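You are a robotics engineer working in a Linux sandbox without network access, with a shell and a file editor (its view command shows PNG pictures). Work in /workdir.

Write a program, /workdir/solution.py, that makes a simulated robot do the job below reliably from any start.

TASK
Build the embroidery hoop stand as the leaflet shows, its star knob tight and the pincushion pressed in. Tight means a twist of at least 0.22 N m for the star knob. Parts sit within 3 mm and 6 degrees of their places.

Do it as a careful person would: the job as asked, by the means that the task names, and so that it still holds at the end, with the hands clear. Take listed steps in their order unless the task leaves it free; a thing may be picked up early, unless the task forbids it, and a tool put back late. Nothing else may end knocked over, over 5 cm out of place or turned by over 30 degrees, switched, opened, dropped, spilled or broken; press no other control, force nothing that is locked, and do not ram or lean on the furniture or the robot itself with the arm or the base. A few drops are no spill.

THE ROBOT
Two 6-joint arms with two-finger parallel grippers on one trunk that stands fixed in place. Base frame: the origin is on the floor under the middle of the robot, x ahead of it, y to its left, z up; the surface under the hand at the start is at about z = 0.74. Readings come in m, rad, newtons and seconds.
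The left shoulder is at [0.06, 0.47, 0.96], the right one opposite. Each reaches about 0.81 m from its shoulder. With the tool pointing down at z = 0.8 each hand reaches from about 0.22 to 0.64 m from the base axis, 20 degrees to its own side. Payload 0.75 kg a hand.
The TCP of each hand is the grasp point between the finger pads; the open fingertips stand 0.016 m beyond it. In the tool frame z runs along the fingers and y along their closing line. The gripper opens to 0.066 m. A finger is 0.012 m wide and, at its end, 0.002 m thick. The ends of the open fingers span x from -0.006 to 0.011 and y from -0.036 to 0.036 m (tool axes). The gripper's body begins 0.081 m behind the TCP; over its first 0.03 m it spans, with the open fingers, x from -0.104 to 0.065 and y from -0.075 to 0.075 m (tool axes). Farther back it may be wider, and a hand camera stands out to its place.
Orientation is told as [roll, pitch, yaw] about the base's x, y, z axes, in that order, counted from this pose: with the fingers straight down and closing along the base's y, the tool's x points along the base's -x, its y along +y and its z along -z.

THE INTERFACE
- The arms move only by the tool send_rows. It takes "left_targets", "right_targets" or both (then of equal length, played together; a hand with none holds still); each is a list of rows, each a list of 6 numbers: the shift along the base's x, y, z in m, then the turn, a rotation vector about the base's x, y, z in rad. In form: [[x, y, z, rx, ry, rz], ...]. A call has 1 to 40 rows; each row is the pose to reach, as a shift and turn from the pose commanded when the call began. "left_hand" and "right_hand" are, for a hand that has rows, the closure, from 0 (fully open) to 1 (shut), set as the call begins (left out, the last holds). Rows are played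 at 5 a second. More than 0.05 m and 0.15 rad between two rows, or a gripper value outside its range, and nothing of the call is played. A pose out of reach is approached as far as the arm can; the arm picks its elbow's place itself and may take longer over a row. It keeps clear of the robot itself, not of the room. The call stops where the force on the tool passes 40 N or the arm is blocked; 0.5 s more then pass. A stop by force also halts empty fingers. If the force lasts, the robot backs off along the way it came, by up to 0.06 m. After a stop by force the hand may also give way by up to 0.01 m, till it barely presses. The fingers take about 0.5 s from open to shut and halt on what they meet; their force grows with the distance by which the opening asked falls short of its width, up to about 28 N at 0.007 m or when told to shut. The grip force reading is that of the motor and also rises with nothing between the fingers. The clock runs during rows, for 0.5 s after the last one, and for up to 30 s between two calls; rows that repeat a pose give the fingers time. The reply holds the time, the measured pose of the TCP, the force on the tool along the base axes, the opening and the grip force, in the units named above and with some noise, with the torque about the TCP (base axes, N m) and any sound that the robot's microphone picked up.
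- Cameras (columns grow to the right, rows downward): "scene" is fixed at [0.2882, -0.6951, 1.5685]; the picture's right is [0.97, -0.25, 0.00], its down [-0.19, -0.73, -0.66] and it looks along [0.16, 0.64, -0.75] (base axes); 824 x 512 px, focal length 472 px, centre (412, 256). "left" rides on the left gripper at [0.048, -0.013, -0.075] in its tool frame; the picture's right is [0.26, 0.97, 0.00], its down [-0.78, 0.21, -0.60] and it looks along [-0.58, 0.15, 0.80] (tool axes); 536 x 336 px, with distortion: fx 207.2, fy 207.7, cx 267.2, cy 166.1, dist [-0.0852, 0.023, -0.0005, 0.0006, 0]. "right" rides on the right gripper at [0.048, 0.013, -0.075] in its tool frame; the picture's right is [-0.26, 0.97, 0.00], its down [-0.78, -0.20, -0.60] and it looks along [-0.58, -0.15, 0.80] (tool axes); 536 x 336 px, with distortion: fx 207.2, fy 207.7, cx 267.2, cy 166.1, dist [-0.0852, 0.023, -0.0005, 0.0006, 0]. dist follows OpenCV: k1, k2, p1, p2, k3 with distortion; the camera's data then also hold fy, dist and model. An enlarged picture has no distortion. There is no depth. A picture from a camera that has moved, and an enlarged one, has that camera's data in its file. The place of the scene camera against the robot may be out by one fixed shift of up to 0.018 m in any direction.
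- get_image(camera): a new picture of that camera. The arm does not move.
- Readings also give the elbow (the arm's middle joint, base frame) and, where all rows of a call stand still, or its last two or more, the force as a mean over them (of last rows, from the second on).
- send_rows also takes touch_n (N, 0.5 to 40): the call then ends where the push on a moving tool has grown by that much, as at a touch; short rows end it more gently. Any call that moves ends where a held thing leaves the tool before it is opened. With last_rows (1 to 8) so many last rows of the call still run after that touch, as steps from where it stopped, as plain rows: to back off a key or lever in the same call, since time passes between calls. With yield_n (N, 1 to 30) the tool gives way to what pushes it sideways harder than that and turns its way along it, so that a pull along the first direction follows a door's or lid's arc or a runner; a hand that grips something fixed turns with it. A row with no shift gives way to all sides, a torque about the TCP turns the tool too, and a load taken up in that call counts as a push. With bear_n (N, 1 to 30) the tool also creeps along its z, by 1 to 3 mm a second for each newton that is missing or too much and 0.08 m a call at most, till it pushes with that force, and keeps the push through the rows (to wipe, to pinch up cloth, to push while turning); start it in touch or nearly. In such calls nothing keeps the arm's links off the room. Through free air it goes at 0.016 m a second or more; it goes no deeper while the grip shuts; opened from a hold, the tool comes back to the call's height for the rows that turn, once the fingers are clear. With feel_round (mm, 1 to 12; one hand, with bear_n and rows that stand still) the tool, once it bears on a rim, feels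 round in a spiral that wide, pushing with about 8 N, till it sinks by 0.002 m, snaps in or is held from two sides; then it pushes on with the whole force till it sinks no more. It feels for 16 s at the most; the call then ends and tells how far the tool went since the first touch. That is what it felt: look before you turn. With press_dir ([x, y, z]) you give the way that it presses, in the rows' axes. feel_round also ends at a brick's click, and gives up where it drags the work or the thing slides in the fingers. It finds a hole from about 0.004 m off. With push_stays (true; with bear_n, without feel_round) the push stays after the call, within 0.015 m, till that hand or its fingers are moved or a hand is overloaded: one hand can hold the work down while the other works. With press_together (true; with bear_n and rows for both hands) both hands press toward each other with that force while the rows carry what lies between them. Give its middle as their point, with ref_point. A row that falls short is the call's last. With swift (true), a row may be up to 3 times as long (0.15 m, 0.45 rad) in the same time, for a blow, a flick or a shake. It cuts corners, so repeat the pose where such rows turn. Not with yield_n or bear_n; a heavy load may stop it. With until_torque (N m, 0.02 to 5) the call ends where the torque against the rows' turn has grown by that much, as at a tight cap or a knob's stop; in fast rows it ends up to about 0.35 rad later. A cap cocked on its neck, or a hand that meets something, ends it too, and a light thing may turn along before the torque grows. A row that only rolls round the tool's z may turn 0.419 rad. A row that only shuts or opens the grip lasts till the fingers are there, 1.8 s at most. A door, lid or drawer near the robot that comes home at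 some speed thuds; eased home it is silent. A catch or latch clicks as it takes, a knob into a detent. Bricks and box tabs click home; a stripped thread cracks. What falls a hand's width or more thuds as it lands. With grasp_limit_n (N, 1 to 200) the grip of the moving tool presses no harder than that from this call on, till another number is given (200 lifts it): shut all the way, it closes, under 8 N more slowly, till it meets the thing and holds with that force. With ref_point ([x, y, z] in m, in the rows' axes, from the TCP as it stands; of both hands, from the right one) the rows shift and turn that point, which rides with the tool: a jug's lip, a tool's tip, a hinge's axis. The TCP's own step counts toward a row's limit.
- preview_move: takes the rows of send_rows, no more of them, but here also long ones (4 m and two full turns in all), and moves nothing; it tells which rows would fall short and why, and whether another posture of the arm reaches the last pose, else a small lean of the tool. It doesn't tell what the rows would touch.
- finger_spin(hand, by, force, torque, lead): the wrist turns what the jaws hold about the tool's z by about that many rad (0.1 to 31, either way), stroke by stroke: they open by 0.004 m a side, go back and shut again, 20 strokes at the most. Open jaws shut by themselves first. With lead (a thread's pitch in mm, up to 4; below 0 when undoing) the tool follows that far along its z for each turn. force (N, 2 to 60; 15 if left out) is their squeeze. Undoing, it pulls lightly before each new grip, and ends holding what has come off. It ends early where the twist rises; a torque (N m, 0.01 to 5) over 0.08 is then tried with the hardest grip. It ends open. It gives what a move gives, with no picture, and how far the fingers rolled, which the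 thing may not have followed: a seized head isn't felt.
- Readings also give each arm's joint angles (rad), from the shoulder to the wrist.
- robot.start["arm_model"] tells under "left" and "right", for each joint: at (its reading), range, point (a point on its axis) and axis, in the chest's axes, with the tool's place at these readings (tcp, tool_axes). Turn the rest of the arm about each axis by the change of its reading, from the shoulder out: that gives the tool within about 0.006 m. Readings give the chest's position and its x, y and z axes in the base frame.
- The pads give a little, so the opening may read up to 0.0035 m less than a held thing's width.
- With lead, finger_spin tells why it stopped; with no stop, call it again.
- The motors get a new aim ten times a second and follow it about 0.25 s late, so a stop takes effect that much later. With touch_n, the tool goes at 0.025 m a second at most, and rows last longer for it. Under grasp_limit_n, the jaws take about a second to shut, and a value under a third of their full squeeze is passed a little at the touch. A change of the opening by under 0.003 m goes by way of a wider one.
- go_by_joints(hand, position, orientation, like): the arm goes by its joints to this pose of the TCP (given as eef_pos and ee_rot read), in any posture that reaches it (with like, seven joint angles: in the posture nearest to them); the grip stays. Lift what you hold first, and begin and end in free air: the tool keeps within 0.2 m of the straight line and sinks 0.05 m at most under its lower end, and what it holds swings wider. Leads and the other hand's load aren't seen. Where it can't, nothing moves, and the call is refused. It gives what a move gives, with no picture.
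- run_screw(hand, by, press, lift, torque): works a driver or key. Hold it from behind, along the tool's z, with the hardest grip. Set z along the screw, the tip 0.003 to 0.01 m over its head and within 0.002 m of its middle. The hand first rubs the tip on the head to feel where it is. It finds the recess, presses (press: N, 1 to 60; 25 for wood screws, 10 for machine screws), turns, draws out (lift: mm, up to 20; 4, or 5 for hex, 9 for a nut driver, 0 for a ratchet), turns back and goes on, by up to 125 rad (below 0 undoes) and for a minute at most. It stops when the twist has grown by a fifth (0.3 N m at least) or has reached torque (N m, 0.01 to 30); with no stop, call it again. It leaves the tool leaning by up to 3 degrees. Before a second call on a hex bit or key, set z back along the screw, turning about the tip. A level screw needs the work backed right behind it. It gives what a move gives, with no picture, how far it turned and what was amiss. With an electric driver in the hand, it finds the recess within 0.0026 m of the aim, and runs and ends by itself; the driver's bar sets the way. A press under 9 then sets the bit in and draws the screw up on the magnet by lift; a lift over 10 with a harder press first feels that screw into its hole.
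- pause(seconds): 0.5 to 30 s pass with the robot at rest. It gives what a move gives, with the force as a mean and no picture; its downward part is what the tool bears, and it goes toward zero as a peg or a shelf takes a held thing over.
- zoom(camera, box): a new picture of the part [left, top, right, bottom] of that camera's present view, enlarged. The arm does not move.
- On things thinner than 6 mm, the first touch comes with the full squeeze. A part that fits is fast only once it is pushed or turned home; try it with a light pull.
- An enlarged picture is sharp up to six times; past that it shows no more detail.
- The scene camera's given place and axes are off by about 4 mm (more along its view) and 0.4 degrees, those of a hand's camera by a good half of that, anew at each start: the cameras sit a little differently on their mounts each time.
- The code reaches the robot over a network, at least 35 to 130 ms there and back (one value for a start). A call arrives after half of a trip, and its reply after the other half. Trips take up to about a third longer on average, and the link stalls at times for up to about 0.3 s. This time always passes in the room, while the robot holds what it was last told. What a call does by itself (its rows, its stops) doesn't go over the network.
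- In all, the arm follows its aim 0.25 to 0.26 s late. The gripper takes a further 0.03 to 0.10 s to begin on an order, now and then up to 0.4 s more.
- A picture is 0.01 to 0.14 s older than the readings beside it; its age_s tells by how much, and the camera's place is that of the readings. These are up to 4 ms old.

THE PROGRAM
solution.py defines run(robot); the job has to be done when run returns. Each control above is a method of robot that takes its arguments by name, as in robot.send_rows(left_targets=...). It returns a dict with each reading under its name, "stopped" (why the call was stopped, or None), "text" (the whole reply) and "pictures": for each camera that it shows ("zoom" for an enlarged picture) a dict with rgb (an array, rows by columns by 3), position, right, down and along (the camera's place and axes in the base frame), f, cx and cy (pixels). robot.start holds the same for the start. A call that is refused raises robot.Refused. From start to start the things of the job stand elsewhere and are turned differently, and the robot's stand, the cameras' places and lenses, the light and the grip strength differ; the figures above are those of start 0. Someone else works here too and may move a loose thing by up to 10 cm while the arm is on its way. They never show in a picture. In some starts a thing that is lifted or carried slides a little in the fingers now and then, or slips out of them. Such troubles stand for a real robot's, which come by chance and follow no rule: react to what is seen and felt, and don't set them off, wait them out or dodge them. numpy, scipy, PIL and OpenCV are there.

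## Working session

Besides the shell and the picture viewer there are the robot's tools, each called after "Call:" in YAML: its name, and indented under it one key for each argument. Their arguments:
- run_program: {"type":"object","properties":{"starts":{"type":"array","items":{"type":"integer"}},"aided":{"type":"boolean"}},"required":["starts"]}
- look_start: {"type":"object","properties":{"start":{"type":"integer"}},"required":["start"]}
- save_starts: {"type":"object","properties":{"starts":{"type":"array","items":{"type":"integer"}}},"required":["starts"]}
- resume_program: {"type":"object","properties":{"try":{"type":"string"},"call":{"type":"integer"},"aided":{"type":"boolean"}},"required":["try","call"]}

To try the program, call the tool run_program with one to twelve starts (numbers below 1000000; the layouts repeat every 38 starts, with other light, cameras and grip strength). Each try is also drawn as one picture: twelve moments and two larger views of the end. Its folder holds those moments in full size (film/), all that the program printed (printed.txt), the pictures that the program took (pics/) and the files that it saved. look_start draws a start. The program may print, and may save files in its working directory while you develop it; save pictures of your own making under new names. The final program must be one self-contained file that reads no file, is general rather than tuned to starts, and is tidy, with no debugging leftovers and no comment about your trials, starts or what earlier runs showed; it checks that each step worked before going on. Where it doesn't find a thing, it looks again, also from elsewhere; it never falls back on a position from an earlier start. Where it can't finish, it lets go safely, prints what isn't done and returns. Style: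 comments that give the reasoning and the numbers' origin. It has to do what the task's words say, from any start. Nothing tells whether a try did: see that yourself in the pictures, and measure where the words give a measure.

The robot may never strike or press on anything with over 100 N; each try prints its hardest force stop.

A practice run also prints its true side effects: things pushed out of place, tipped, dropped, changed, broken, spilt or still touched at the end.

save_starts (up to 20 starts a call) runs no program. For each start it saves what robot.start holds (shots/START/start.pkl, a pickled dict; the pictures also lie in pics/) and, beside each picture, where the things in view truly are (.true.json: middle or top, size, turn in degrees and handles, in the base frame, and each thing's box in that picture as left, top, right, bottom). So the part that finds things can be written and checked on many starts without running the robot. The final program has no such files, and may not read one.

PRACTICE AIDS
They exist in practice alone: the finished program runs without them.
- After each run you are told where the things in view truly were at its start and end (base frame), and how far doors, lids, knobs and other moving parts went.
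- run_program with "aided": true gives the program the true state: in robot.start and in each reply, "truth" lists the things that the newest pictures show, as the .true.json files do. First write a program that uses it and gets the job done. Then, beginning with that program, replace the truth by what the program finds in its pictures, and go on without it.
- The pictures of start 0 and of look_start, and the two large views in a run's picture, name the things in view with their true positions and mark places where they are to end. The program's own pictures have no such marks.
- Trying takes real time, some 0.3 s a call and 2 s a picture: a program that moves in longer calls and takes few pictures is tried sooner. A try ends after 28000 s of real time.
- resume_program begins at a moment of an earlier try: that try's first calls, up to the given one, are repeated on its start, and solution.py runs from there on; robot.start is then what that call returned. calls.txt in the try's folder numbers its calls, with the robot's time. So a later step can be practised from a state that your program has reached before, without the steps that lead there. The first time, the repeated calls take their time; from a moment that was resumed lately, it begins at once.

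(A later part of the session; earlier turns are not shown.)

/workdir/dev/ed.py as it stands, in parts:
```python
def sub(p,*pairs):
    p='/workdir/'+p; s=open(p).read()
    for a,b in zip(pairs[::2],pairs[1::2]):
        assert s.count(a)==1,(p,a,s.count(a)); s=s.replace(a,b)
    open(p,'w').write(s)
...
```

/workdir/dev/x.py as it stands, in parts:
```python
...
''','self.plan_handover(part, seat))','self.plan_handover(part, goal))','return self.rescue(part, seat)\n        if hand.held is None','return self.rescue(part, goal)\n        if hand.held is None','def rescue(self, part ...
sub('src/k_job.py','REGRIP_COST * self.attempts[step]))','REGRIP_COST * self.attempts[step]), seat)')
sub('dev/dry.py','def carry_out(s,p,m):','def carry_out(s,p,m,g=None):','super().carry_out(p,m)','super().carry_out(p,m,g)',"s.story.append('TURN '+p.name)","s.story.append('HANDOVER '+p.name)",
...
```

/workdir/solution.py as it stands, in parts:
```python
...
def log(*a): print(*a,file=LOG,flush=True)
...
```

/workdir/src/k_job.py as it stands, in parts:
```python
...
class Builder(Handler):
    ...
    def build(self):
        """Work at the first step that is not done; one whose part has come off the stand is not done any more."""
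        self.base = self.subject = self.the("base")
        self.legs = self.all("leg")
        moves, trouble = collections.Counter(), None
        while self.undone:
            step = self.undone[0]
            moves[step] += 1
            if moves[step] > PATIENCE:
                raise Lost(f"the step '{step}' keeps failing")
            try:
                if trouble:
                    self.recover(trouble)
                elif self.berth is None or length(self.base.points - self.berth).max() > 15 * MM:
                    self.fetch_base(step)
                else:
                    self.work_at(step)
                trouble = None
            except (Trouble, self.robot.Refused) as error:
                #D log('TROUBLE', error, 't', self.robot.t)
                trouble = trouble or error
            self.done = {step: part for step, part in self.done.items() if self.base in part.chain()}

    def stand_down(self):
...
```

```bash
cd /workdir && cat src/i_plan.py
```

```text
# ---------------------------------------------------------------- choosing hands, grips and places

class Grip:
    """A way to hold a part: hold is the tool's pose in the part's frame."""

    def __init__(self, at, bearing, width, tilt, cost=0.0, skew=0, spare=10):
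        """at (mm) is where the fingers pinch and how low their tips go; skew turns the jaws against the part."""
        R = tool_pose(0, bearing * DEG, tilt * DEG)[:3, :3] @ turn(EZ * skew * DEG)
        z, x0, x1, _, _ = FINGER[0]
        lowest = min(R[2] @ (x0, 0, z), R[2] @ (x1, 0, z))
        self.hold = pose(R, (at - np.r_[R[:2] @ ((x0 + x1) / 2, 0, z - 3), lowest]) * MM)
        self.width = width * MM
        self.widest = (width + 12 * abs(np.sin(skew * DEG))) / np.cos(skew * DEG) * MM  # the pads are 12 mm wide
        self.opening = max(self.width + spare * MM, self.widest + 0.6 * spare * MM)  # the least that gets round it
        self.cost = cost


def grips(name, sites, tilts, skews=(0,)):
    """The grips at sites (place, bearing, width, cost) in which the open gripper clears the part itself."""
    found = [Grip(np.array(at), bearing, width, tilt, cost + (tilt / 30) ** 2, skew)  # leaning fingers bear on less
             for at, bearing, width, cost in sites for tilt in tilts for skew in skews]
    return [grip for grip in found if grip.opening < OPEN
            and SHAPES[name].distance(carry(grip.hold, gripper_skin(round(grip.opening / MM))[:, :3])).min() > 0]


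@functools.lru_cache(None)
def rough_grips(name, skew):
    """Grips from all round, and askew: good enough to carry a part, though not to fit it."""
    sites = [((0, 0, z), 0, 14, 0) for z in range(12, 75, 12)] if name == "leg" else SITES[name]
    kit = grips(name, sites, range(-150, 151, 15), {skew, -skew})
    for grip in kit:
        grip.cost = length(carry(grip.hold, TIPS) - SHAPES[name].centre) / (20 * MM)
    return kit


def rim_sites(radius, angles, height, width):
    return [(radius * heading(a * DEG) + height * EZ, a + side, width, 0) for a in angles for side in (90, -90)]


# Beside the notch, where an arm is whole; farther out or less deep only if need be.
ARM_SITES = [((x, 0, z), bearing, 32, (x > 30) + (z > 2)) for x in (28, 42) for z in (2, 7) for bearing in (0, 180)]
SITES = {
    "base": [((*POST, 30), a, 18 if a % 180 else 12, 0) for a in range(0, 360, 90)],
    "spool": [((0, 0, 18), 0, 25.5, 0)],
    "pincushion": [((0, 0, 16), 0, 39.5, 0)],
    "column": [((0, 0, 16), 0, 41.6, 0)],
    "dark arm": ARM_SITES,
    "pale arm": ARM_SITES,
    "washer": [((0, 0, 1.2), 0, 27.2, 0)],
    "knob": [((0, 0, 6.5), 0, 37, 0)],
    "leg": [((0, 0, 45), 0, 14, 0)],
    "inner hoop": rim_sites(72.5, (25, 45, 65), 5, 7),
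    "outer hoop": rim_sites(79.9, range(-60, 241, 15), 6, 6.2),
}
GRIPS = {name: grips(name, sites, range(-40, 41, 10) if "hoop" in name else (*range(-80, 81, 10), -55, -45, 45, 55))
         for name, sites in SITES.items()}
# The one grip in which the wrist can spin the knob: upright, and on its axis.
SPINNING = Grip(np.array([0, 0, 6]), 0, 37, 0)
SPINNING.hold[:2, 3] = 0
# Round the outer hoop's clamp, with the jaws wide open; fingers that lean over the ring have to stay farther out.
CLAMP_GRIPS = [Grip(np.array([0, -93 - 10 * max(np.tan(lean * DEG), 0), 3]), -90 * k, 21.6, k * lean, (lean / 30) ** 2, spare=32)
               for lean in range(-40, 51, 10) for k in (1, -1)]
# How many turns about its axis leave a part as it was; the others count as round.
FOLDS = {"base": 1, "dark arm": 2, "pale arm": 2, "inner hoop": 4, "outer hoop": 1}
EYES = {"dark arm": 3.5, "pale arm": 10.5, "washer": 3}  # flat parts with a hole in the middle, and half way up that
ROLLERS = ("spool", "pincushion", "column", "knob", "leg")  # these can rest on their sides
REGRIP_COST = 4.0  # as much as leaning the fingers by 60 degrees
ELBOW_ROOM = {"board": 8, "dark arm": 25, "pale arm": 25}  # mm beside the base; fingers get at the others with 14
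STROKE = 2.75  # rad each way, within the wrist's roll
BACK_OFF = pose(at=-0.06 * EZ)  # takes one hand's fingers clear of the other's
UPRIGHT_REACH = 0.565  # from the shoulder: upper arm and forearm, less room for corrections

Options = collections.namedtuple("Options", "kit cost tools")  # cost and tool pose for each hand and each grip of the kit
Carry = collections.namedtuple("Carry", "cost hand grip pick put seat")
NO_CARRY = Carry(np.inf, *[None] * 5)


class Seat(Body):
    """Where a part is to go (mm).

    gates are the heights above that at which it meets a tip or a rim. short is
    the height at which the fingers have to let go, and slack how high it may
    come to rest.
    """

    span = 0  # how far from the part's axis its gates lie, if one can catch without the others

    def __init__(self, on, at, gates=(), yaw=0.0, short=0, slack=2, attitude=np.eye(4)):
        super().__init__("seat", local=upright(np.multiply(at, MM), yaw) @ attitude, parent=on)
        self.gates, self.short, self.slack = np.multiply(gates, MM), short * MM, slack * MM
        self.headroom = max(self.gates, default=0) - self.short + 10 * MM


def alike(part, T):
    """The poses that cannot be told from T."""
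    n = FOLDS.get(part.name, 24)
    return np.array([T @ upright(0, 2 * np.pi * k / n) for k in range(n)])


def nearest_alike(part, T, near):
    step = 2 * np.pi / FOLDS.get(part.name, 1e6)
    M = T[:3, :3].T @ near[:3, :3]
    return T @ upright(0, step * round(np.arctan2(M[1, 0] - M[0, 1], M[0, 0] + M[1, 1]) / step))


def overturned(part):
    return part.parent is None and STEEPEST.get(part.name) == 180 and tilt_of(part.T) > 80 * DEG


def flip(part):
    """What turns the part end over end."""
    return pose(turn(EX * np.pi), 2 * part.shape.centre[2] * EZ)


def way_out(tools):
    """The direction nearest to upward in which open fingers slide off a part."""
    closing = tools[..., :3, 1]
    return unit(EZ - closing * closing[..., 2:])


def gaps(shape, poses, other):
    """The distance of the shape, at each of a stack of poses, from another body."""
    relative, small, large = inverse(other.T) @ poses, shape, other.shape
    if small.radius > large.radius:
        relative, small, large = np.linalg.inv(relative), large, small
    return large.distance(carry(relative, small.few).reshape(-1, 3)).reshape(-1, len(small.few)).min(1)


class Planner(Finder):
    """Works out which hand takes a thing, how, and by way of which places."""

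    def __init__(self, robot):
        super().__init__(robot)
        self.fumbles = []  # tool poses at which a grip has failed

    def rate(self, hand, tools, width, obstacles):
        """The cost of going to each of the tool poses with the jaws this far open, and away again."""
        out, skin = way_out(tools), gripper_skin(round(width / MM))
        cost = hand.strain(tools) + 0.5 * hand.strain(shifted(tools, 15 * MM * out)) \
            + np.where(np.abs(tools[:, 2, 1]) < 0.55, 6 * tools[:, 2, 1] ** 2, np.inf)
        for fumble in self.fumbles:  # rather try 20 degrees or 25 mm from there
            cost += 1.5 * np.exp(-(((tools - fumble) * [2, 2, 2, 40]) ** 2).sum((1, 2)))
        for lift in (0, 0.02, 0.05, 0.09):
            live = np.flatnonzero(cost < np.inf)
            if not len(live) or not obstacles:
                break
            above = hand.raised(shifted(tools[live], min(lift, 0.05) * out[live]), max(lift - 0.05, 0))
            room = self.clearance(above, skin, obstacles)
            cost[live] += np.where(room > 0, 0.5 * np.exp(-np.abs(room) / (4 * MM)), np.inf)
            if lift == 0:  # better where the jaws can also open wide
                cost[live] += self.clearance(above, gripper_skin(round(width / MM) + 12), obstacles) < 0
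        return cost

    def options(self, part, seat=None, roughly=False, kit=None):
        """For each hand and grip, the cost and the best tool pose with the part on the seat, or where it is.

        Roughly, only the arms' reach is looked at.
        """
        T, headroom = (shifted(seat.T, seat.short * EZ), seat.headroom) if seat else (part.T, 0)
        kit, obstacles = kit or GRIPS[part.name], [] if roughly else self.standing(part)
        tools = alike(part, T)[None] @ np.array([grip.hold for grip in kit])[:, None]
        flat = tools.reshape(-1, 4, 4)
        cost = np.array([self.rate(hand, flat, kit[-1].opening, obstacles) + 0.5 * hand.strain(shifted(flat, headroom * EZ))
                         for hand in self.hands]).reshape(2, len(kit), -1)
        if seat is None and part.parent in self.hands:
            cost[:] = np.inf
            cost[self.hands.index(part.parent), [grip is part.parent.grip for grip in kit]] = 0
        return Options(kit, cost.min(2), tools[np.arange(len(kit)), cost.argmin(2)])

    def pickings(self, part):
        """The options for taking a part; one with like ends that lies on its side can be stood on either."""

        def cost(local):
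            part.local = local
            return (self.options(part).cost + [grip.cost for grip in GRIPS[part.name]]).min()

        if part.name in ("spool", "column", "washer", "leg") and part.parent is None and tilt_of(part.T) > 55 * DEG:
            part.local = min(part.local, part.local @ flip(part), key=cost)
        return self.options(part)

    def any_way_up(self, part):
        """The options for taking a part, by its foot if it is overturned."""
        return self.options(part, Seat(part, 0, attitude=flip(part)) if overturned(part) else None)

    def best_carry(self, source, target, seat):
        """The best hand and grip that two sets of options share."""
        cost = source.cost + target.cost + [grip.cost for grip in source.kit]
        h, g = np.unravel_index(cost.argmin(), cost.shape)
        return Carry(cost[h, g], self.hands[h], source.kit[g], source.tools[h, g], target.tools[h, g], seat)

    def on_table(self, P):
        """How far each set of points lies within each side of the part of the table that is known to be there and clear."""
        known = np.vstack([board.points for board in self.all("board")])
        x, y = P[..., 0], P[..., 1]
        return np.stack([x - self.brink[0] - self.brink[1] * y, known[:, 0].max() - x,
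                         y - known[:, 1].min() + 0.05, known[:, 1].max() + 0.05 - y], -1).min(-2)

    def room_to_slide(self, part, T, shifts):
        """How much room there is round the part after each shift from T; none at all if something is in the way."""
        near = [body for body in self.standing(part) if body.points[:, 2].max() > part.points[:, 2].min() + 3 * MM
                and gaps(part.shape, T[None], body)[0] < length(shifts).max() + 25 * MM]
        ways = shifted(T, np.linspace(0 * shifts, shifts, 5) + 2 * MM * EZ)
        inside = self.on_table(ways[:, :, None] @ np.r_[part.shape.centre, 1]).min(2) - 30 * MM * (part.name in ROLLERS)
        room = np.min([[gaps(part.shape, stage, body) for stage in ways] for body in near] + [inside], 0)
        return np.where((room > np.minimum(room[0], 0) - MM).all(0), room[-1], -np.inf)

    def rests(self, part, avoid=(), tilt=0.0):
        """Free places where the part can be set down: an upright leg needs a hole, the others level ground."""
        others = self.standing(part) + list(avoid)
        if part.name == "leg" and not tilt:
            seats = [Seat(on, at, [TENONS["leg"]]) for on, at in self.holes]
            return [seat for seat in seats if all(length(leg.T[:3, 3] - seat.T[:3, 3]) > 10 * MM for leg in self.all("leg"))]
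        R = turn(EX * tilt)
        attitude = pose(R, (0, -R[1, 2] * part.shape.centre[2], -(part.shape.points @ R[2]).min()))
        places = grid(np.linspace(0.25, 0.62, 24), np.linspace(-0.55, 0.55, 68), [TABLE_Z] * (3 if part.name in FOLDS else 1))
        yaws = np.random.default_rng(0).integers(8, size=len(places)) * 45 * DEG + yaw_of(self.all("board")[0].T)
        spots = np.array(list(map(upright, places, yaws)))
        core = carry(spots, carry(attitude, part.shape.few) * [0.75, 0.75, 0] + 10 * MM * EZ)  # the rest may overhang
        free = self.on_table(core).min(1) > (30 if tilt else 10) * MM
        for body in sorted(others, key=lambda body: body.name not in SLABS):
            upon = (body.distance(core.reshape(-1, 3)).reshape(len(spots), -1).max(1) < -5 * MM) \
                & (body.name in SLABS and body not in avoid)
            spots[upon, 2, 3] += SLABS.get(body.name, 0) * MM
            room = ELBOW_ROOM.get(part.name, 14) + 5 if body in avoid else 14
            free &= upon | (gaps(part.shape, spots @ attitude, body) > room * MM)
        return [Seat(None, T[:3, 3] / MM, yaw=yaw_of(T), attitude=attitude) for T in spots[free]]

    def cheapest(self, rests, move_to, best=NO_CARRY):
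        """The best of the moves to the rests, looking closely only at those that are roughly good."""
        for move in sorted((move_to(rest, True) for rest in rests), key=lambda move: move.cost)[:150]:
            if move.cost + 0.5 < best.cost:
                best = min(best, move_to(move.seat, False), key=lambda move: move.cost)
        return best

    def plan(self, part, seat, regrip_cost=REGRIP_COST):
        """The first carry of the cheapest way to the seat, if need be by way of a resting place."""
        source, target = self.pickings(part), self.options(part, seat)
        direct = self.best_carry(source, target, seat)

        def by_way_of(rest, roughly):
            between = self.options(part, rest, roughly)
            first = self.best_carry(source, between, rest)
            return first._replace(cost=first.cost + regrip_cost + self.best_carry(between, target, seat).cost)

        if direct.cost <= regrip_cost + source.cost.min() + target.cost.min():
            return direct
        return self.cheapest(self.rests(part), by_way_of, direct)

    def plan_aside(self, part, avoid):
        """The carry to a resting place clear of the base's poses to avoid, if it can be within reach of the post's hand."""
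        source, post = self.pickings(part), carry([*self.all("base"), *avoid][-1].T, np.r_[POST, 0] * MM)
        nearer = np.argmin([length(hand.shoulder - post) for hand in self.hands])

        def aside(rest, roughly):
            there = self.options(part, rest, roughly)
            move, onward = self.best_carry(source, there, rest), there.cost[nearer] + [grip.cost for grip in there.kit]
            return move._replace(cost=move.cost + onward.min(initial=2 * REGRIP_COST) + 3 * abs(rest.T[1, 3]))

        move = self.cheapest(self.rests(part, avoid), aside)
        stuck = move.cost == np.inf and part.parent in self.hands  # from wherever it is put, it can be taken anew
        return self.plan_aside(part, ()) if stuck and avoid else move

    def plan_rescue(self, part, seat, kit):
        """The carry that takes a part by any grip of the kit, and lays it down where it can be taken to the seat."""
        few = (self.options(part, kit=kit).cost + [grip.cost for grip in kit]).min(0).argsort()[:6]
        source = self.options(part, kit=[kit[g] for g in few])
        if source.cost.min() == np.inf:
            return NO_CARRY
        onward = [grip.cost for grip in GRIPS[part.name]] + (self.options(part, seat).cost.clip(0, 20) if seat else np.zeros(1))

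        def laid(rest, roughly):
            move = self.best_carry(source, self.options(part, rest, roughly, source.kit), rest)
            return move._replace(cost=move.cost + (self.options(part, rest, roughly).cost + onward).min())

        tilts = [90] if part.name == "leg" else [0, 90] if part.name in ROLLERS else [0] if "hoop" in part.name else [0, 180]
        return self.cheapest([rest for tilt in tilts for rest in self.rests(part, self.all("base"), tilt * DEG)], laid)

    def plan_roll(self, part):
        """The carry that draws a lying part off what it has rolled against, with the fingertips astride it."""
        r = GRIPS[part.name][0].width / MM / 2
        kit = [Grip(np.array([-0.8 * r * k, 0, share * part.shape.high[2] / MM]), 0, 1.2 * r, k * tilt, spare=0)
               for share in (0.2, 0.45, 0.7) for k in (1, -1) for tilt in range(60, 121, 15)]
        source, shifts = self.options(part, kit=kit), grid(*[np.arange(-40, 41, 10) * MM] * 2, [0])
        shifts = shifts[(self.room_to_slide(part, part.T, shifts) > -MM) & (length(shifts) > 15 * MM)]

        def rolled(goal, roughly):
            move = self.best_carry(source, self.options(part, goal, roughly, kit), goal)
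            onward = self.options(part, goal, roughly, rough_grips(part.name, 0)[::2]).cost
            return move._replace(cost=move.cost + onward.min(), put=shifted(move.pick, (goal.T - part.T)[:3, 3] - 2 * MM * EZ))

        return self.cheapest([Seat(None, shift / MM, attitude=part.T) for shift in shifts], rolled)

    def plan_slide(self, base, for_spinning):
        """The base's way to where its post is within reach, and the parts that lie in that way.

        The knob can only be spun by a hand that stands upright over the post.
        Beyond that, the less either hand has to lean its fingers, the better.
        """
        moves = grid(np.arange(-0.2, 0.011, 0.01), np.arange(-0.1, 0.101, 0.005), [0], [0], [0], np.arange(-28, 29, 14) * DEG)
        post = base.T @ pose(at=np.r_[POST, 0] * MM)
        reach = np.array([length((post[:3, 3] + moves[:, :3] - hand.root)[:, :2]) for hand in self.hands])
        cost = for_spinning * 1000 * np.maximum(reach - UPRIGHT_REACH, 0).min(0) \
            + 200 * (np.maximum(reach - 0.54, 0) ** 2).sum(0) + length(moves * [10, 10, 0, 0, 0, 3]) + (length(moves) > MM)
        ways = np.array([[nudged(post, k * move) for move in moves] for k in (0.35, 0.7, 1)]) @ inverse(post) @ base.T
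        margins = np.minimum(self.on_table(base.points) - MM, 5 * MM)
        cost[(self.on_table(carry(ways[-1], base.shape.few)) < margins).any(1)] = np.inf
        crowded = {}
        for body in self.standing(base):
            wanted = min(ELBOW_ROOM.get(body.name, 14) * MM, gaps(base.shape, base.T[None], body)[0] - MM)
            crowded[body] = np.min([gaps(base.shape, stage, body) for stage in ways], 0) < wanted
            cost[crowded[body]] += REGRIP_COST if body.name in GRIPS else np.inf
        best = cost.argmin()
        #D log('slide', moves[best], 'cost %.1f' % cost[best], 'reach', reach[:, best], [b.name for b in crowded if crowded[b][best]])
        return [Body("base", base.shape, T) for T in (base.T, *ways[:, best])], [body for body in crowded if crowded[body][best]]

    def plan_spin(self, knob):
        """The upright grip on the knob, with the wrist wound back for a stroke."""
        tools = alike(knob, upright(knob.T[:3, 3])) @ SPINNING.hold
        hand = min(self.hands, key=lambda hand: hand.strain(tools).min())
        tool = tools[np.abs(hand.joints_for(tools)[:, 5] + STROKE).argmin()]
        return Carry(hand.strain(tools).min(), hand, SPINNING, tool, tool, None)

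    def plan_hold(self, handle, motion=np.eye(4), kit=None):
        """How to hold the base by its post, or by a part on it, all through a motion."""
        kit = kit or GRIPS[handle.name]
        tools = (alike(handle, handle.T)[:, None] @ np.array([grip.hold for grip in kit])).reshape(-1, 4, 4)
        cost = np.array([self.rate(hand, tools, kit[-1].opening, self.standing(handle)) + hand.strain(motion @ tools)
                         for hand in self.hands]) + np.resize([grip.cost for grip in kit], len(tools))
        h, i = np.unravel_index(cost.argmin(), cost.shape)
        return Carry(cost[h, i], self.hands[h], kit[i % len(kit)], tools[i], motion @ tools[i], None)

    def plan_handover(self, part, seat):
        """The carries of one hand that lifts the part, by its foot if it is overturned, and of the other that takes it over."""
        kit, giving, picks = self.any_way_up(part)
        taking = self.options(part, seat).cost if seat else np.full_like(giving, np.inf)
        taking = taking.clip(0, REGRIP_COST) if overturned(part) else taking  # the right way up, it can be set down
        giving, taking = (cost + [grip.cost for grip in kit] for cost in (giving, taking))
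        shut, wide = gripper_skin(round(kit[0].width / MM))[::2], gripper_skin(66)[::2]
        best = NO_CARRY, None
        for h, (giver, taker) in enumerate((self.hands, self.hands[::-1])):
            places = grid([0.34, 0.42], [1.04, 1.12, 1.2], range(30, 121, 30), range(30, 91, 15), range(0, 360, 45))
            takes = np.array([tool_pose((x, 0, z), np.sign(giver.shoulder[1]) * bearing * DEG, tilt * DEG) @ upright(0, roll * DEG)
                              for x, z, bearing, tilt, roll in places])
            reaching = taker.strain(takes) + taker.strain(takes @ BACK_OFF)
            takes, reaching = takes[reaching < 4], reaching[reaching < 4]
            pairs = sorted(np.ndenumerate(giving[h][:, None] + taking[1 - h]), key=lambda pair: pair[1])
            for ((g, k), least), spun in itertools.product(pairs, alike(part, np.eye(4))):
                if least + 0.5 >= best[0].cost:
                    break
                facing = inverse(part.T @ spun @ kit[k].hold) @ picks[h, g]  # the giver, in the taker's axes
                room = (cdist(carry(facing, shut[:, :3]), wide[:, :3]) - shut[:, 3:] - wide[:, 3]).min()
                if room > 5 * MM:
                    offers = takes @ facing
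                    cost = least + 20 * MM / room + reaching + giver.strain(offers) + giver.strain(offers @ BACK_OFF)
                    i = cost.argmin()
                    if cost[i] < best[0].cost:
                        best = Carry(cost[i], giver, kit[g], picks[h, g], offers[i], None), Carry(0, taker, kit[k], takes[i], None, None)
        return best

    def plan_shove(self, part):
        """The carry that draws a flat part into the open or within reach, by shut fingertips in its eye."""
        if part.name not in EYES or part.parent or abs(part.T[2, 2]) < 0.7 or self.any_way_up(part).cost.min() < 4:
            return NO_CARRY
        eye, floor, yaw = carry(part.T, EYES[part.name] * MM * EZ), part.points[:, 2].min(), yaw_of(part.T)
        height = part.shape.high[2] / MM - EYES[part.name] if overturned(part) else EYES[part.name]
        start = Seat(None, eye / MM - height * EZ, yaw=yaw)
        # The tips go in deepest along a slot's long side.
        pokes = [Grip((height - 1.5) * EZ, 90 * (part.name == "pale arm") + skew, 0, tilt, min(abs(skew) / 10, 3) + (tilt / 21) ** 2, spare=0)
                 for skew in (range(-80, 81, 20) if part.name in FOLDS else [0]) for tilt in range(-30, 71, 10)]
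        source = self.options(part, start, kit=pokes)
        shifts = grid(*[np.arange(-100, 101, 5) * MM] * 2, [0])
        level = upright((*eye[:2], floor), yaw)
        room = self.room_to_slide(part, level, shifts)
        reach = np.min([length((eye + shifts - hand.root)[:, :2]) for hand in self.hands], 0)
        lack = 200 * np.maximum(22 * MM - room, 0) + 60 * np.maximum(reach - 0.6, 0) + 20 * length(shifts)
        goals = {Seat(None, shifts[i] / MM, attitude=level): lack[i] for i in lack.argsort()[:80]}

        def shoved(goal, roughly):
            move = self.best_carry(source, self.options(part, goal, roughly, pokes), goal)
            onward = self.options(part, goal, roughly).cost + [grip.cost for grip in GRIPS[part.name]]
            return move._replace(cost=move.cost + goals[goal] + onward.min(), put=shifted(move.pick, (goal.T - start.T)[:3, 3]))

        return self.cheapest(goals, shoved)
```

```bash
cd /workdir && cat dev/build.sh dev/e9.py dev/e12.py; ls dev; ls runs | sed -E 's/.*start//' | sort -n | uniq | tr '\n' ' '
```

```text
#!/bin/sh
# usage: build.sh [dev tail file]; lines marked "#D " are live in dev builds and dropped from the final one
cd /workdir
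if [ -n "$1" ]; then cat src/*.py | sed 's/#D //' > solution.py; cat dev/devlib.py dev/$1 >> solution.py; else cat src/*.py | grep -v '#D ' > solution.py; fi
python -m py_compile solution.py && rm -rf __pycache__; date +%T
LIMIT=1900
def run(robot):
    c=Builder(Spy(robot)); log(time.strftime('%T')); c.robot.limit=LIMIT
    try:
        with slot(5): c.take_stock()
        c.build(); log('BUILT')
    except (Lost,Trouble) as e: log('GAVE UP',repr(e),c.undone[:1])
    except Exception: log('FAILED',traceback.format_exc()[-900:])
    c.robot.limit=1e9; c.stand_down()
    if not c.undone: verdict(c)
    log('END',c.robot.t,'calls',c.robot.calls,'pics',c.robot.n,'cpu %.0f'%time.process_time(),time.strftime('%T'),'mem',resource.getrusage(0).ru_maxrss//1024)
LIMIT=2200
def run(robot):
    c=Dropper(Spy(robot)); log(time.strftime('%T')); c.robot.limit=LIMIT
    try:
        with slot(5): c.take_stock()
        c.build(); log('BUILT')
    except (Lost,Trouble) as e: log('GAVE UP',repr(e),c.undone[:1])
    except Exception: log('FAILED',traceback.format_exc()[-900:])
    c.robot.limit=1e9; c.stand_down()
    if not c.undone: verdict(c)
    log('END',c.robot.t,'calls',c.robot.calls,'pics',c.robot.n,'cpu %.0f'%time.process_time(),time.strftime('%T'),'mem',resource.getrusage(0).ru_maxrss//1024)
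class Dropper(Builder):
    def __init__(s,r):
        super().__init__(r); g=s.rng=np.random.default_rng(int(1e7*abs(sum(r.start['left_eef_pos'])+sum(r.start['right_wrist_force']))))
        s.pending=[str(x) for x in g.permutation(['spool','pincushion','column','dark arm','pale arm','washer','knob','leg','leg','leg','inner hoop','outer hoop'])[:2]]; s.skip=g.integers(4); log('DROPS',s.pending,s.skip)
    def fly(s,hand,route,**o):
        p=hand.held
        if p and p.name in s.pending and (p.name!='leg' or sum(k in s.done for k in LEGS)>=s.skip):
            s.pending.remove(p.name); k=min(int(len(route)*s.rng.uniform(.25,1.1))+1,len(route))
            if p.name=='leg': s.skip=min(s.skip+1,3)
            super().fly(hand,route[:k],**o); log('DROP',p.name,'%d/%d'%(k,len(route)),p.centre,'t',s.robot.t)
            hand.set_jaws(hand.width+6*MM); hand.set_jaws(0); route=route[k:] or route[-1:]
        super().fly(hand,route,**o)
body.py
body2.py
body3.py
build.sh
cal1.py
cal10.py
cal2.pkl
cal2.py
cal3.py
cal4.py
cal5.py
cal6.py
cal7.py
cal8.py
cal9.py
col.pkl
common.py
d.py
det.py
devlib.py
draw.py
dry.py
dry.sh
dry2.py
e1.py
e10.py
e11.py
e12.py
e13.py
e14.py
e15.py
e2.py
e3.py
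e4.py
e5.py
e6.py
e7.py
e8.py
e9.py
ed.py
fake.py
hue.py
l.py
lib0.py
lie.py
lk.py
lk2.py
lk3.py
lk3.sh
lk4.py
m60.py
models.py
mont.py
o.sh
plot.py
q.py
raw.py
replay.py
res.py
res2.py
rp.sh
rp2.py
sag.py
sl.py
src_021
src_023
src_024
src_025
src_026
src_031
t.py
t2.py
t3.py
top.py
tq.py
v.py
x.py
yaw.py
0 1 2 3 4 5 6 7 8 9 10 11 12 13 14 15 16 17 18 19 20 21 22 23 24 25 26 27 38 39 40 41 42 43 44 45 46 47 48 49 50 51 52 53 54 63 79 80 88 91 92 95 116 119 121 125 126 127 
```

```bash
cd /workdir/dev && cat > /tmp/e.py <<'EOF'
from ed import *
sub('src/k_job.py',
'''                #D log('TROUBLE', error, 't', self.robot.t)
                trouble = trouble or error
''','''                #D log('TROUBLE', error, 't', self.robot.t)
                print(f"Trouble at the step '{step}': {error}.")
                trouble = trouble or error
''')
EOF
PYTHONPATH=. python /tmp/e.py && cd .. && sh dev/build.sh && wc solution.py && cat src/e_hand.py
```

```text
07:26:59
  2827  19118 149073 solution.py
# ---------------------------------------------------------------- one arm

class Trouble(Exception):
    """A step did not go as meant; the text says how."""


class Moved(Trouble):
    """A thing is not where it was."""

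    def __init__(self, body):
        super().__init__(f"the {body.name} is not where it was")
        self.body = body


class Lost(Exception):
    """The job cannot go on; the text says why."""


OPEN = 0.066
TIPS = 16 * MM * EZ  # in the tool's axes
DOWN = np.diag([-1.0, 1, -1])  # the tool's axes at a reading of no turn
SIGHT = unit(np.array([-0.3, 0, 1]))  # a hand camera's line of sight just clear of the fingertips, in tool axes
UPPER_ARM, FOREARM, WRIST = 0.30585, 0.3, 0.1997  # from arm_model
# Joints here are: waist, lean of the upper arm, bend of the elbow, and the wrist's
# roll, pitch and roll. The limits are arm_model's, less room for corrections; the
# pitch keeps clear of zero, where the two rolls would fall in line.
LOWEST = np.array([-2.0, -1.0, 0.39, -2.6, 0.17, -2.95])
HIGHEST = np.array([2.0, 1.405, 2.6, 2.6, 2.12, 2.95])
# Friction makes a moving joint trail its aim by this much (rad, from steps each way).
BAND = np.array([5.5, 12, 8.5, 2, 1.5, 5]) * 1e-3
STIFFNESS = np.array([150, 330, 300, 60, 140, 21])  # N m/rad, from the joints' give under pressing
ELBOW_CRANK = 0.1955  # rad between the upper arm and the line from shoulder to elbow, from arm_model
SHOULDER, ROLL = np.eye(6)[[1, 5]]
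FINE = [1, 3, 4, 5]  # see approach()


def tool_pose(at, bearing, tilt=0.0):
    """The fingers down, then swung by tilt towards the bearing, with the camera on the near side."""
    return pose(turn(EZ * bearing) @ turn(-EY * tilt) @ DOWN, at)


def forearm_axes(waist, lean):
    return Rotation.from_euler("ZY", np.stack([waist, lean], -1)).as_matrix()


class Hand(Body):
    """An arm with its gripper and camera. Its pose is the best guess of where the tool truly is."""

    def __init__(self, robot, side, pair):
        super().__init__(side, PALM, margin=3 * MM)
        self.robot, self.pair = robot, pair
        start = robot.start
        self.shoulder = np.add(start["chest position"], start["arm_model"][side]["point"][1])
        self.fingers = [(k, Body("finger", shape, parent=self, margin=(0.7 + i) * MM))
                        for k, shapes in FINGER_PIECES.items() for i, shape in enumerate(shapes)]
        self.tips = [body for k, body in self.fingers if body.shape is FINGER_PIECES[k][0]]
        self.held = self.grip = None
        self.errors, self.doubt = np.zeros(22), np.eye(22)  # see flaws()
        self.drift = np.eye(4)  # what the last look showed beyond those errors
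        self.command = None
        self.note(start)
        self.told_mount = inverse(self.T) @ camera_pose(start["pictures"][side])
        self.camera = Body(side, local=self.told_mount, parent=self)

    @property
    def pieces(self):
        return [self] + [body for _, body in self.fingers]

    # Kinematics.

    def joints(self, T):
        """The joint angles for one tool pose or a stack of them, elbow up."""
        wrist = T[..., :3, 3] - WRIST * T[..., :3, 2] - self.shoulder
        waist = np.arctan2(wrist[..., 1], wrist[..., 0])
        bend = np.arccos(np.clip((length(wrist) ** 2 - UPPER_ARM ** 2 - FOREARM ** 2)
                                 / (2 * UPPER_ARM * FOREARM), -1, 1))
        lean = np.arctan2(length(wrist[..., :2]), wrist[..., 2]) \
            - np.arctan2(FOREARM * np.sin(bend), UPPER_ARM + FOREARM * np.cos(bend))
        M = forearm_axes(waist, lean + bend).swapaxes(-1, -2) @ T[..., :3, :3]
        return np.stack([waist, lean, bend, np.arctan2(M[..., 1, 2], M[..., 0, 2]),
                         np.arccos(np.clip(M[..., 2, 2], -1, 1)), np.arctan2(M[..., 2, 1], -M[..., 2, 0])], -1)

    def links(self, q):
        """The places of shoulder, elbow and wrist."""
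        upper, fore = (np.sin(a) * heading(q[..., 0]) + np.cos(a) * EZ for a in (q[..., 1:2], q[..., 1:2] + q[..., 2:3]))
        return self.shoulder, self.shoulder + UPPER_ARM * upper, self.shoulder + UPPER_ARM * upper + FOREARM * fore

    def tool(self, q):
        """The tool pose for one set of joint angles or a stack of them."""
        T = np.zeros(q.shape[:-1] + (4, 4)) + np.eye(4)
        T[..., :3, :3] = forearm_axes(q[..., 0], q[..., 1] + q[..., 2]) @ Rotation.from_euler("ZYZ", q[..., 3:]).as_matrix()
        return shifted(T, self.links(q)[2] + WRIST * T[..., :3, 2])

    def jacobian(self, q, pivot=(0, 0, 0)):
        """How each joint shifts and turns a point given in the tool's axes."""
        T = self.tool(q + 1e-5 * np.eye(7)[:, :6]) @ pose(at=pivot)
        return np.array([twist_between(T[6], moved) for moved in T[:6]]).T * 1e5

    def strain(self, T):
        """For a stack of tool poses, a cost that grows towards the joints' limits and the trunk, and is infinite beyond."""
        q = self.joints_for(T)
        room = np.c_[np.minimum(q - LOWEST, HIGHEST - q), np.ones(len(q))]
        near = (room.min(1) > 0) & (T[:, 0, 3] - 0.13 * T[:, 0, 2].clip(0) < 0.31)
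        if near.any():
            P = carry(self.tool(q[near]), gripper_skin(66)[::4, :3])
            room[near, 6] = TRUNK.distance(P.reshape(-1, 3)).reshape(len(P), -1).min(1) - 14 * MM
        cost = np.maximum(1 - room / [0.3, 0.12, 0.45, 0.6, 0.38, 0.2, 0.015], 0) ** 2 @ [1, 2, 2, 1, 2, 2, 3]
        return np.where(room.min(1) > 0, cost, np.inf)

    def raised(self, T, by):
        """Tool poses lifted by so much, and drawn in as far as the reach demands."""
        T = shifted(T, by * EZ)
        for _ in range(6):
            q = self.joints_for(T)
            excess = (UPPER_ARM + FOREARM) * (np.cos(q[..., 2] / 2) - np.cos(LOWEST[2] / 2))
            if excess.max() < 0.5 * MM:
                break
            T[..., :3, 3] -= heading(q[..., 0]) * np.maximum(excess, 0)[..., None]
        return T

    def viewing(self, target, bearing, tilt, distance):
        """The tool pose whose camera has the target in plain sight at this distance."""
        R = tool_pose(0, bearing, tilt)[:3, :3]
        return pose(R, target - R @ (self.camera.local[:3, 3] + distance * SIGHT))

    # From the readings to the true pose.

    def flaws(self, q, errors):
        """The stand's pose, the joints' misreadings at q, and the tool's seat on the wrist.

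        The 22 errors count in their typical sizes. A joint misreads by its zero
        and by its give under the weight that it bears.
        """
        _, lean, bend, roll, pitch, _ = np.moveaxis(q, -1, 0)
        out, up = np.sin(lean + bend), np.cos(lean + bend)
        give = errors[17:] * DEG
        misreading = errors[:6] * 2 * DEG + np.stack([
            0 * out, give[0] * np.sin(lean) + give[1] * out, give[2] * out,
            give[3] * out * np.sin(roll) * np.sin(pitch),
            give[4] * (up * np.sin(pitch) + out * np.cos(roll) * np.cos(pitch)), 0 * out], -1)
        stand = nudged(pose(at=self.shoulder), np.r_[errors[6:11], 0] * spread(14, 0.5, 0, 8)) @ pose(at=-self.shoulder)
        return stand, misreading, nudged(np.eye(4), errors[11:17] * spread(4, 1))

    @property
    def root(self):
        """Where the shoulder truly is."""
        return carry(self.flaws(self.q, self.errors)[0], self.shoulder)

    def truly(self, q, errors):
        stand, misreading, seat = self.flaws(q, errors)
        return stand @ self.tool(q + misreading) @ seat

    def joints_for(self, T):
        """The joints' readings at which the tool truly is at T (or at each of a stack)."""
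        stand, _, seat = self.flaws(self.q, self.errors)
        q = self.joints(inverse(stand) @ T @ inverse(seat @ self.drift))
        return q - self.flaws(q - self.flaws(q, self.errors)[1], self.errors)[1]

    def effects(self, q):
        T = self.truly(q, self.errors)
        return np.array([twist_between(T, self.truly(q, self.errors + step)) for step in np.eye(22) / 100]).T * 100

    def learn(self, q, seen, covariance):
        """One Kalman step on the errors; what they leave unexplained is about 0.7 mm and 0.2 degrees."""
        A = self.effects(q)
        gain = self.doubt @ A.T @ np.linalg.inv(A @ self.doubt @ A.T + covariance + np.diag(spread(0.7, 0.2) ** 2))
        self.errors = self.errors + gain @ twist_between(self.truly(q, self.errors), seen)
        self.doubt = self.doubt - gain @ A @ self.doubt

    def uncertainty(self, q):
        A = self.effects(q)
        return np.sqrt(np.diag(A @ self.doubt @ A.T) + spread(1.2, 0.35) ** 2)

    def pose_at(self, q):
        return self.truly(q, self.errors) @ self.drift

    def stand_at(self, q):
        self.q, self.local = q, self.pose_at(q)

    def place_at(self, read):
        """Angles are read in steps of 0.1 degree and places in steps of 0.1 mm: take both together."""
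        steps = spread(0.1, 0.1)
        A = np.vstack([self.jacobian(self.angles) / steps[:, None], np.eye(6) / steps[3]])
        lack = np.r_[twist_between(self.tool(self.angles), read) / steps, np.zeros(6)]
        self.stand_at(self.angles + np.linalg.lstsq(A, lack, rcond=None)[0])

    def believe(self):
        """Keep the pose that a fit has just given this hand."""
        self.drift = inverse(self.truly(self.q, self.errors)) @ self.local

    def note(self, reply):
        self.reply = reply
        self.width = float(np.clip(reply[self.name + "_gripper_width"], 0, OPEN))
        for k, finger in self.fingers:
            finger.local = pose(at=EY * k * self.width / 2)
        waist, lean, _, bend, roll, pitch, spin = reply[self.name + "_joint angles"]
        k = -np.sign(self.shoulder[1])  # the left arm counts like a mirror image of the right
        self.angles = np.array([k * waist, lean + ELBOW_CRANK, bend - ELBOW_CRANK, k * roll, pitch, k * spin])
        axes = Rotation.from_euler("xyz", reply[self.name + "_ee_rot"]).as_matrix() @ DOWN
        self.place_at(pose(axes, reply[self.name + "_eef_pos"]))

    # Moving.

    def aim(self, q, way=0):
        """The command that brings the joints to q against friction, and against their sag (rad, from steps each way)."""
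        return self.tool(q + BAND * way - [0, 0.0065 + 0.02 * np.sin(q[1]), 0.01, 0, 0, 0])

    def anchor(self):
        """Rows count from the commanded pose, which is not told: command a known one, right here."""
        self.command = self.aim(self.q)
        try:
            self.note(self.robot.go_by_joints(
                hand=self.name, position=self.command[:3, 3].tolist(), like=self.reply[self.name + "_joint angles"],
                orientation=Rotation.from_matrix(self.command[:3, :3] @ DOWN).as_euler("xyz").tolist()))
        except self.robot.Refused:
            #D log('anchor refused', traceback.format_exc()[-200:])
            self.command = self.tool(self.q)  # which it is after most stops

    def send(self, commands, may_stop=False, **options):
        """Play the commands, and tell whether the robot stopped them, as it may if so allowed."""
        if self.command is None:
            self.anchor()
        rows, last = [], self.command
        for T in commands:
            twist = twist_between(last, T)
            n = int(max(length(twist[:3]) / 0.048, length(twist[3:]) / 0.145)) + 1
            rows += [nudged(last, twist * (i + 1) / n) for i in range(n)]
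            last = T
        while rows:
            twists = (twist_between(self.command, T) for T in rows[:40])
            batch = [twist.tolist() for twist in itertools.takewhile(lambda twist: length(twist[3:]) < 2.95, twists)]
            self.note(self.robot.send_rows(**{self.name + "_targets": batch}, **options))
            self.command, rows, stopped = rows[len(batch) - 1], rows[len(batch):], self.reply["stopped"]
            #D dump('sent', self.name, self.joints(self.command), self.q, self.angles, self.reply[self.name + '_wrist_force'], self.reply[self.name + '_torque'], self.reply['stopped'], options); told(self.reply) and log('   TOLD', told(self.reply))
            if stopped or "bear_n" in options:  # the robot then resets the commands of both arms
                for hand in self.pair:
                    hand.command = None
            if self.held and not self.holds():
                raise Trouble(f"the {self.held.name} has slipped out of the fingers")
            if stopped and not may_stop:
                raise Trouble(f"the {self.name} arm stopped: {stopped}")
            if stopped:
                return True
        return False

    def drive(self, path, **options):
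        """Take the joints along the path and let them settle; then slacken their aims, or they would creep on."""
        commands, last, way = [], self.q, 0
        for q in path:
            way = np.clip(way + (q - last) / 1e-3, -1, 1)
            commands.append(self.aim(q, way))
            last = q
        if last[2] < 0.1 or abs(last[5]) > 3.08:
            raise Trouble(f"the {self.name} arm does not reach there")
        self.send(commands + commands[-1:] * 2 + [self.aim(last)], **options)
        if np.abs(self.q - last).max() > 0.12:  # far more than friction and load account for
            self.command = None
            raise Trouble(f"the {self.name} arm does not get there")

    def follow(self, path, **options):
        joints = self.joints_for(np.array(path))
        joints[:, 4] = np.minimum(joints[:, 4], HIGHEST[4] + 0.03)  # a path may bulge beyond its ends
        self.drive(joints, **options)

    def line(self, T, step=10 * MM, **options):
        """Move straight to T, by about step a row and slowest at the end."""
        twist = twist_between(self.T, T)
        n = int(max(length(twist[:3]), 0.15 * length(twist[3:])) / step) + 2
        self.follow([nudged(self.T, twist * (1 - left ** 1.3)) for left in np.linspace(1, 0, n + 1)[1:]], **options)

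    def rise(self, by, step=10 * MM, **options):
        self.line(self.raised(self.T, by), step, **options)

    def by_wrist(self, q, pivot):
        """Joint angles that put the pivot where q does while waist and elbow stay as they are, and the lean that costs."""
        J, step = self.jacobian(q, pivot), self.q - q
        step[FINE] -= np.linalg.solve(J[[0, 1, 2, 5]][:, FINE], (J @ step)[[0, 1, 2, 5]])
        return q + step, length((J @ step)[3:])

    def approach(self, T, pivot=(0, 0, 0), beyond=0.0, lift=5 * MM):
        """Come down on T from just above it, and go on beyond; the pivot (tool's axes) lands within about 0.6 mm.

        The big joints stick and then jump by millimetres, the wrist hardly does. So
        waist and elbow stay stuck, the wrist aims, and the shoulder alone goes down.
        """
        ideal = self.joints_for(T)
        up = SHOULDER / self.jacobian(ideal, pivot)[2, 1]
        for tries_left in (2, 1, 0):
            q, lean = self.by_wrist(ideal, pivot)
            clear = self.q + SHOULDER * min((q + lift * up - self.q)[1], 0)
            if lean < 0.8 * DEG or not tries_left:
                break
            if (self.T - T)[2, 3] < 1.5 * MM:
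                self.drive([self.q + lift * up])
            self.line(self.pose_at(ideal + lift * up))
        #D log('       approach lean %.2f after %d' % (lean / DEG, 2 - tries_left))
        q = ideal + (q - ideal) * min(2 * DEG / lean, 1)
        top = (clear - q)[1] / up[1]
        self.drive([clear] + [q + height * up for height in (top, *np.linspace(top, -beyond, int((top + beyond) / (3 * MM)) + 2))])
        return q - beyond * up

    def wriggle(self, q, pivot, radius):
        """Keep bearing down as at q, while the wrist rubs the pivot round in a spiral."""
        steer = np.linalg.inv(self.jacobian(q, pivot)[[0, 1, 5], 3:])
        sizes = np.interp(np.arange(15), [0, 10, 14], [0.3, 1, 0])
        self.drive([q] + [q + np.r_[0, 0, 0, steer @ (size * (radius * heading(1.1 * k) + 1.5 * DEG * np.sin(1.7 * k) * EZ))]
                          for k, size in enumerate(sizes)])

    def feel_round(self):
        self.send([self.aim(self.q)] * 2, may_stop=True, bear_n=4, feel_round=4, press_dir=[0, 0, -1])

    def pressing(self, q, force):
        """The command that presses the fingers straight down at q; a mere shift would also push sideways."""
        give = -force * self.jacobian(q, TIPS)[2] / STIFFNESS
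        return self.aim(q + give, np.clip(give / 2e-3, -1, 1))

    def push(self, force):
        self.send([self.pressing(self.q, force * min(k / 6, 1)) for k in range(1, 12)], may_stop=True)
        #D log('     push %d' % force, self.reply[self.name + '_wrist_force'], self.reply['stopped'], self.T[:3, 3] / MM)
        self.drive([self.q])

    def twist(self, q, by, force):
        """Turn clockwise from q while bearing down."""
        self.send([self.pressing(q + roll * ROLL, force) for roll in np.linspace(0, by, int(by / 0.14) + 2)[1:]])

    def torque(self):
        """What resists a clockwise turn, the wrist's own friction included."""
        return -self.tool(self.q)[:3, 2] @ self.reply[self.name + "_torque"]

    def holds(self):
        return self.width > self.grip.width / 4

    def set_jaws(self, width):
        self.send([self.aim(self.q)] * 2, **self.jaws(width))

    def jaws(self, width):
        """The option that opens the jaws so far as a move begins."""
        return {self.name + "_hand": float(np.clip(1 - width / OPEN, 0, 1))}
```

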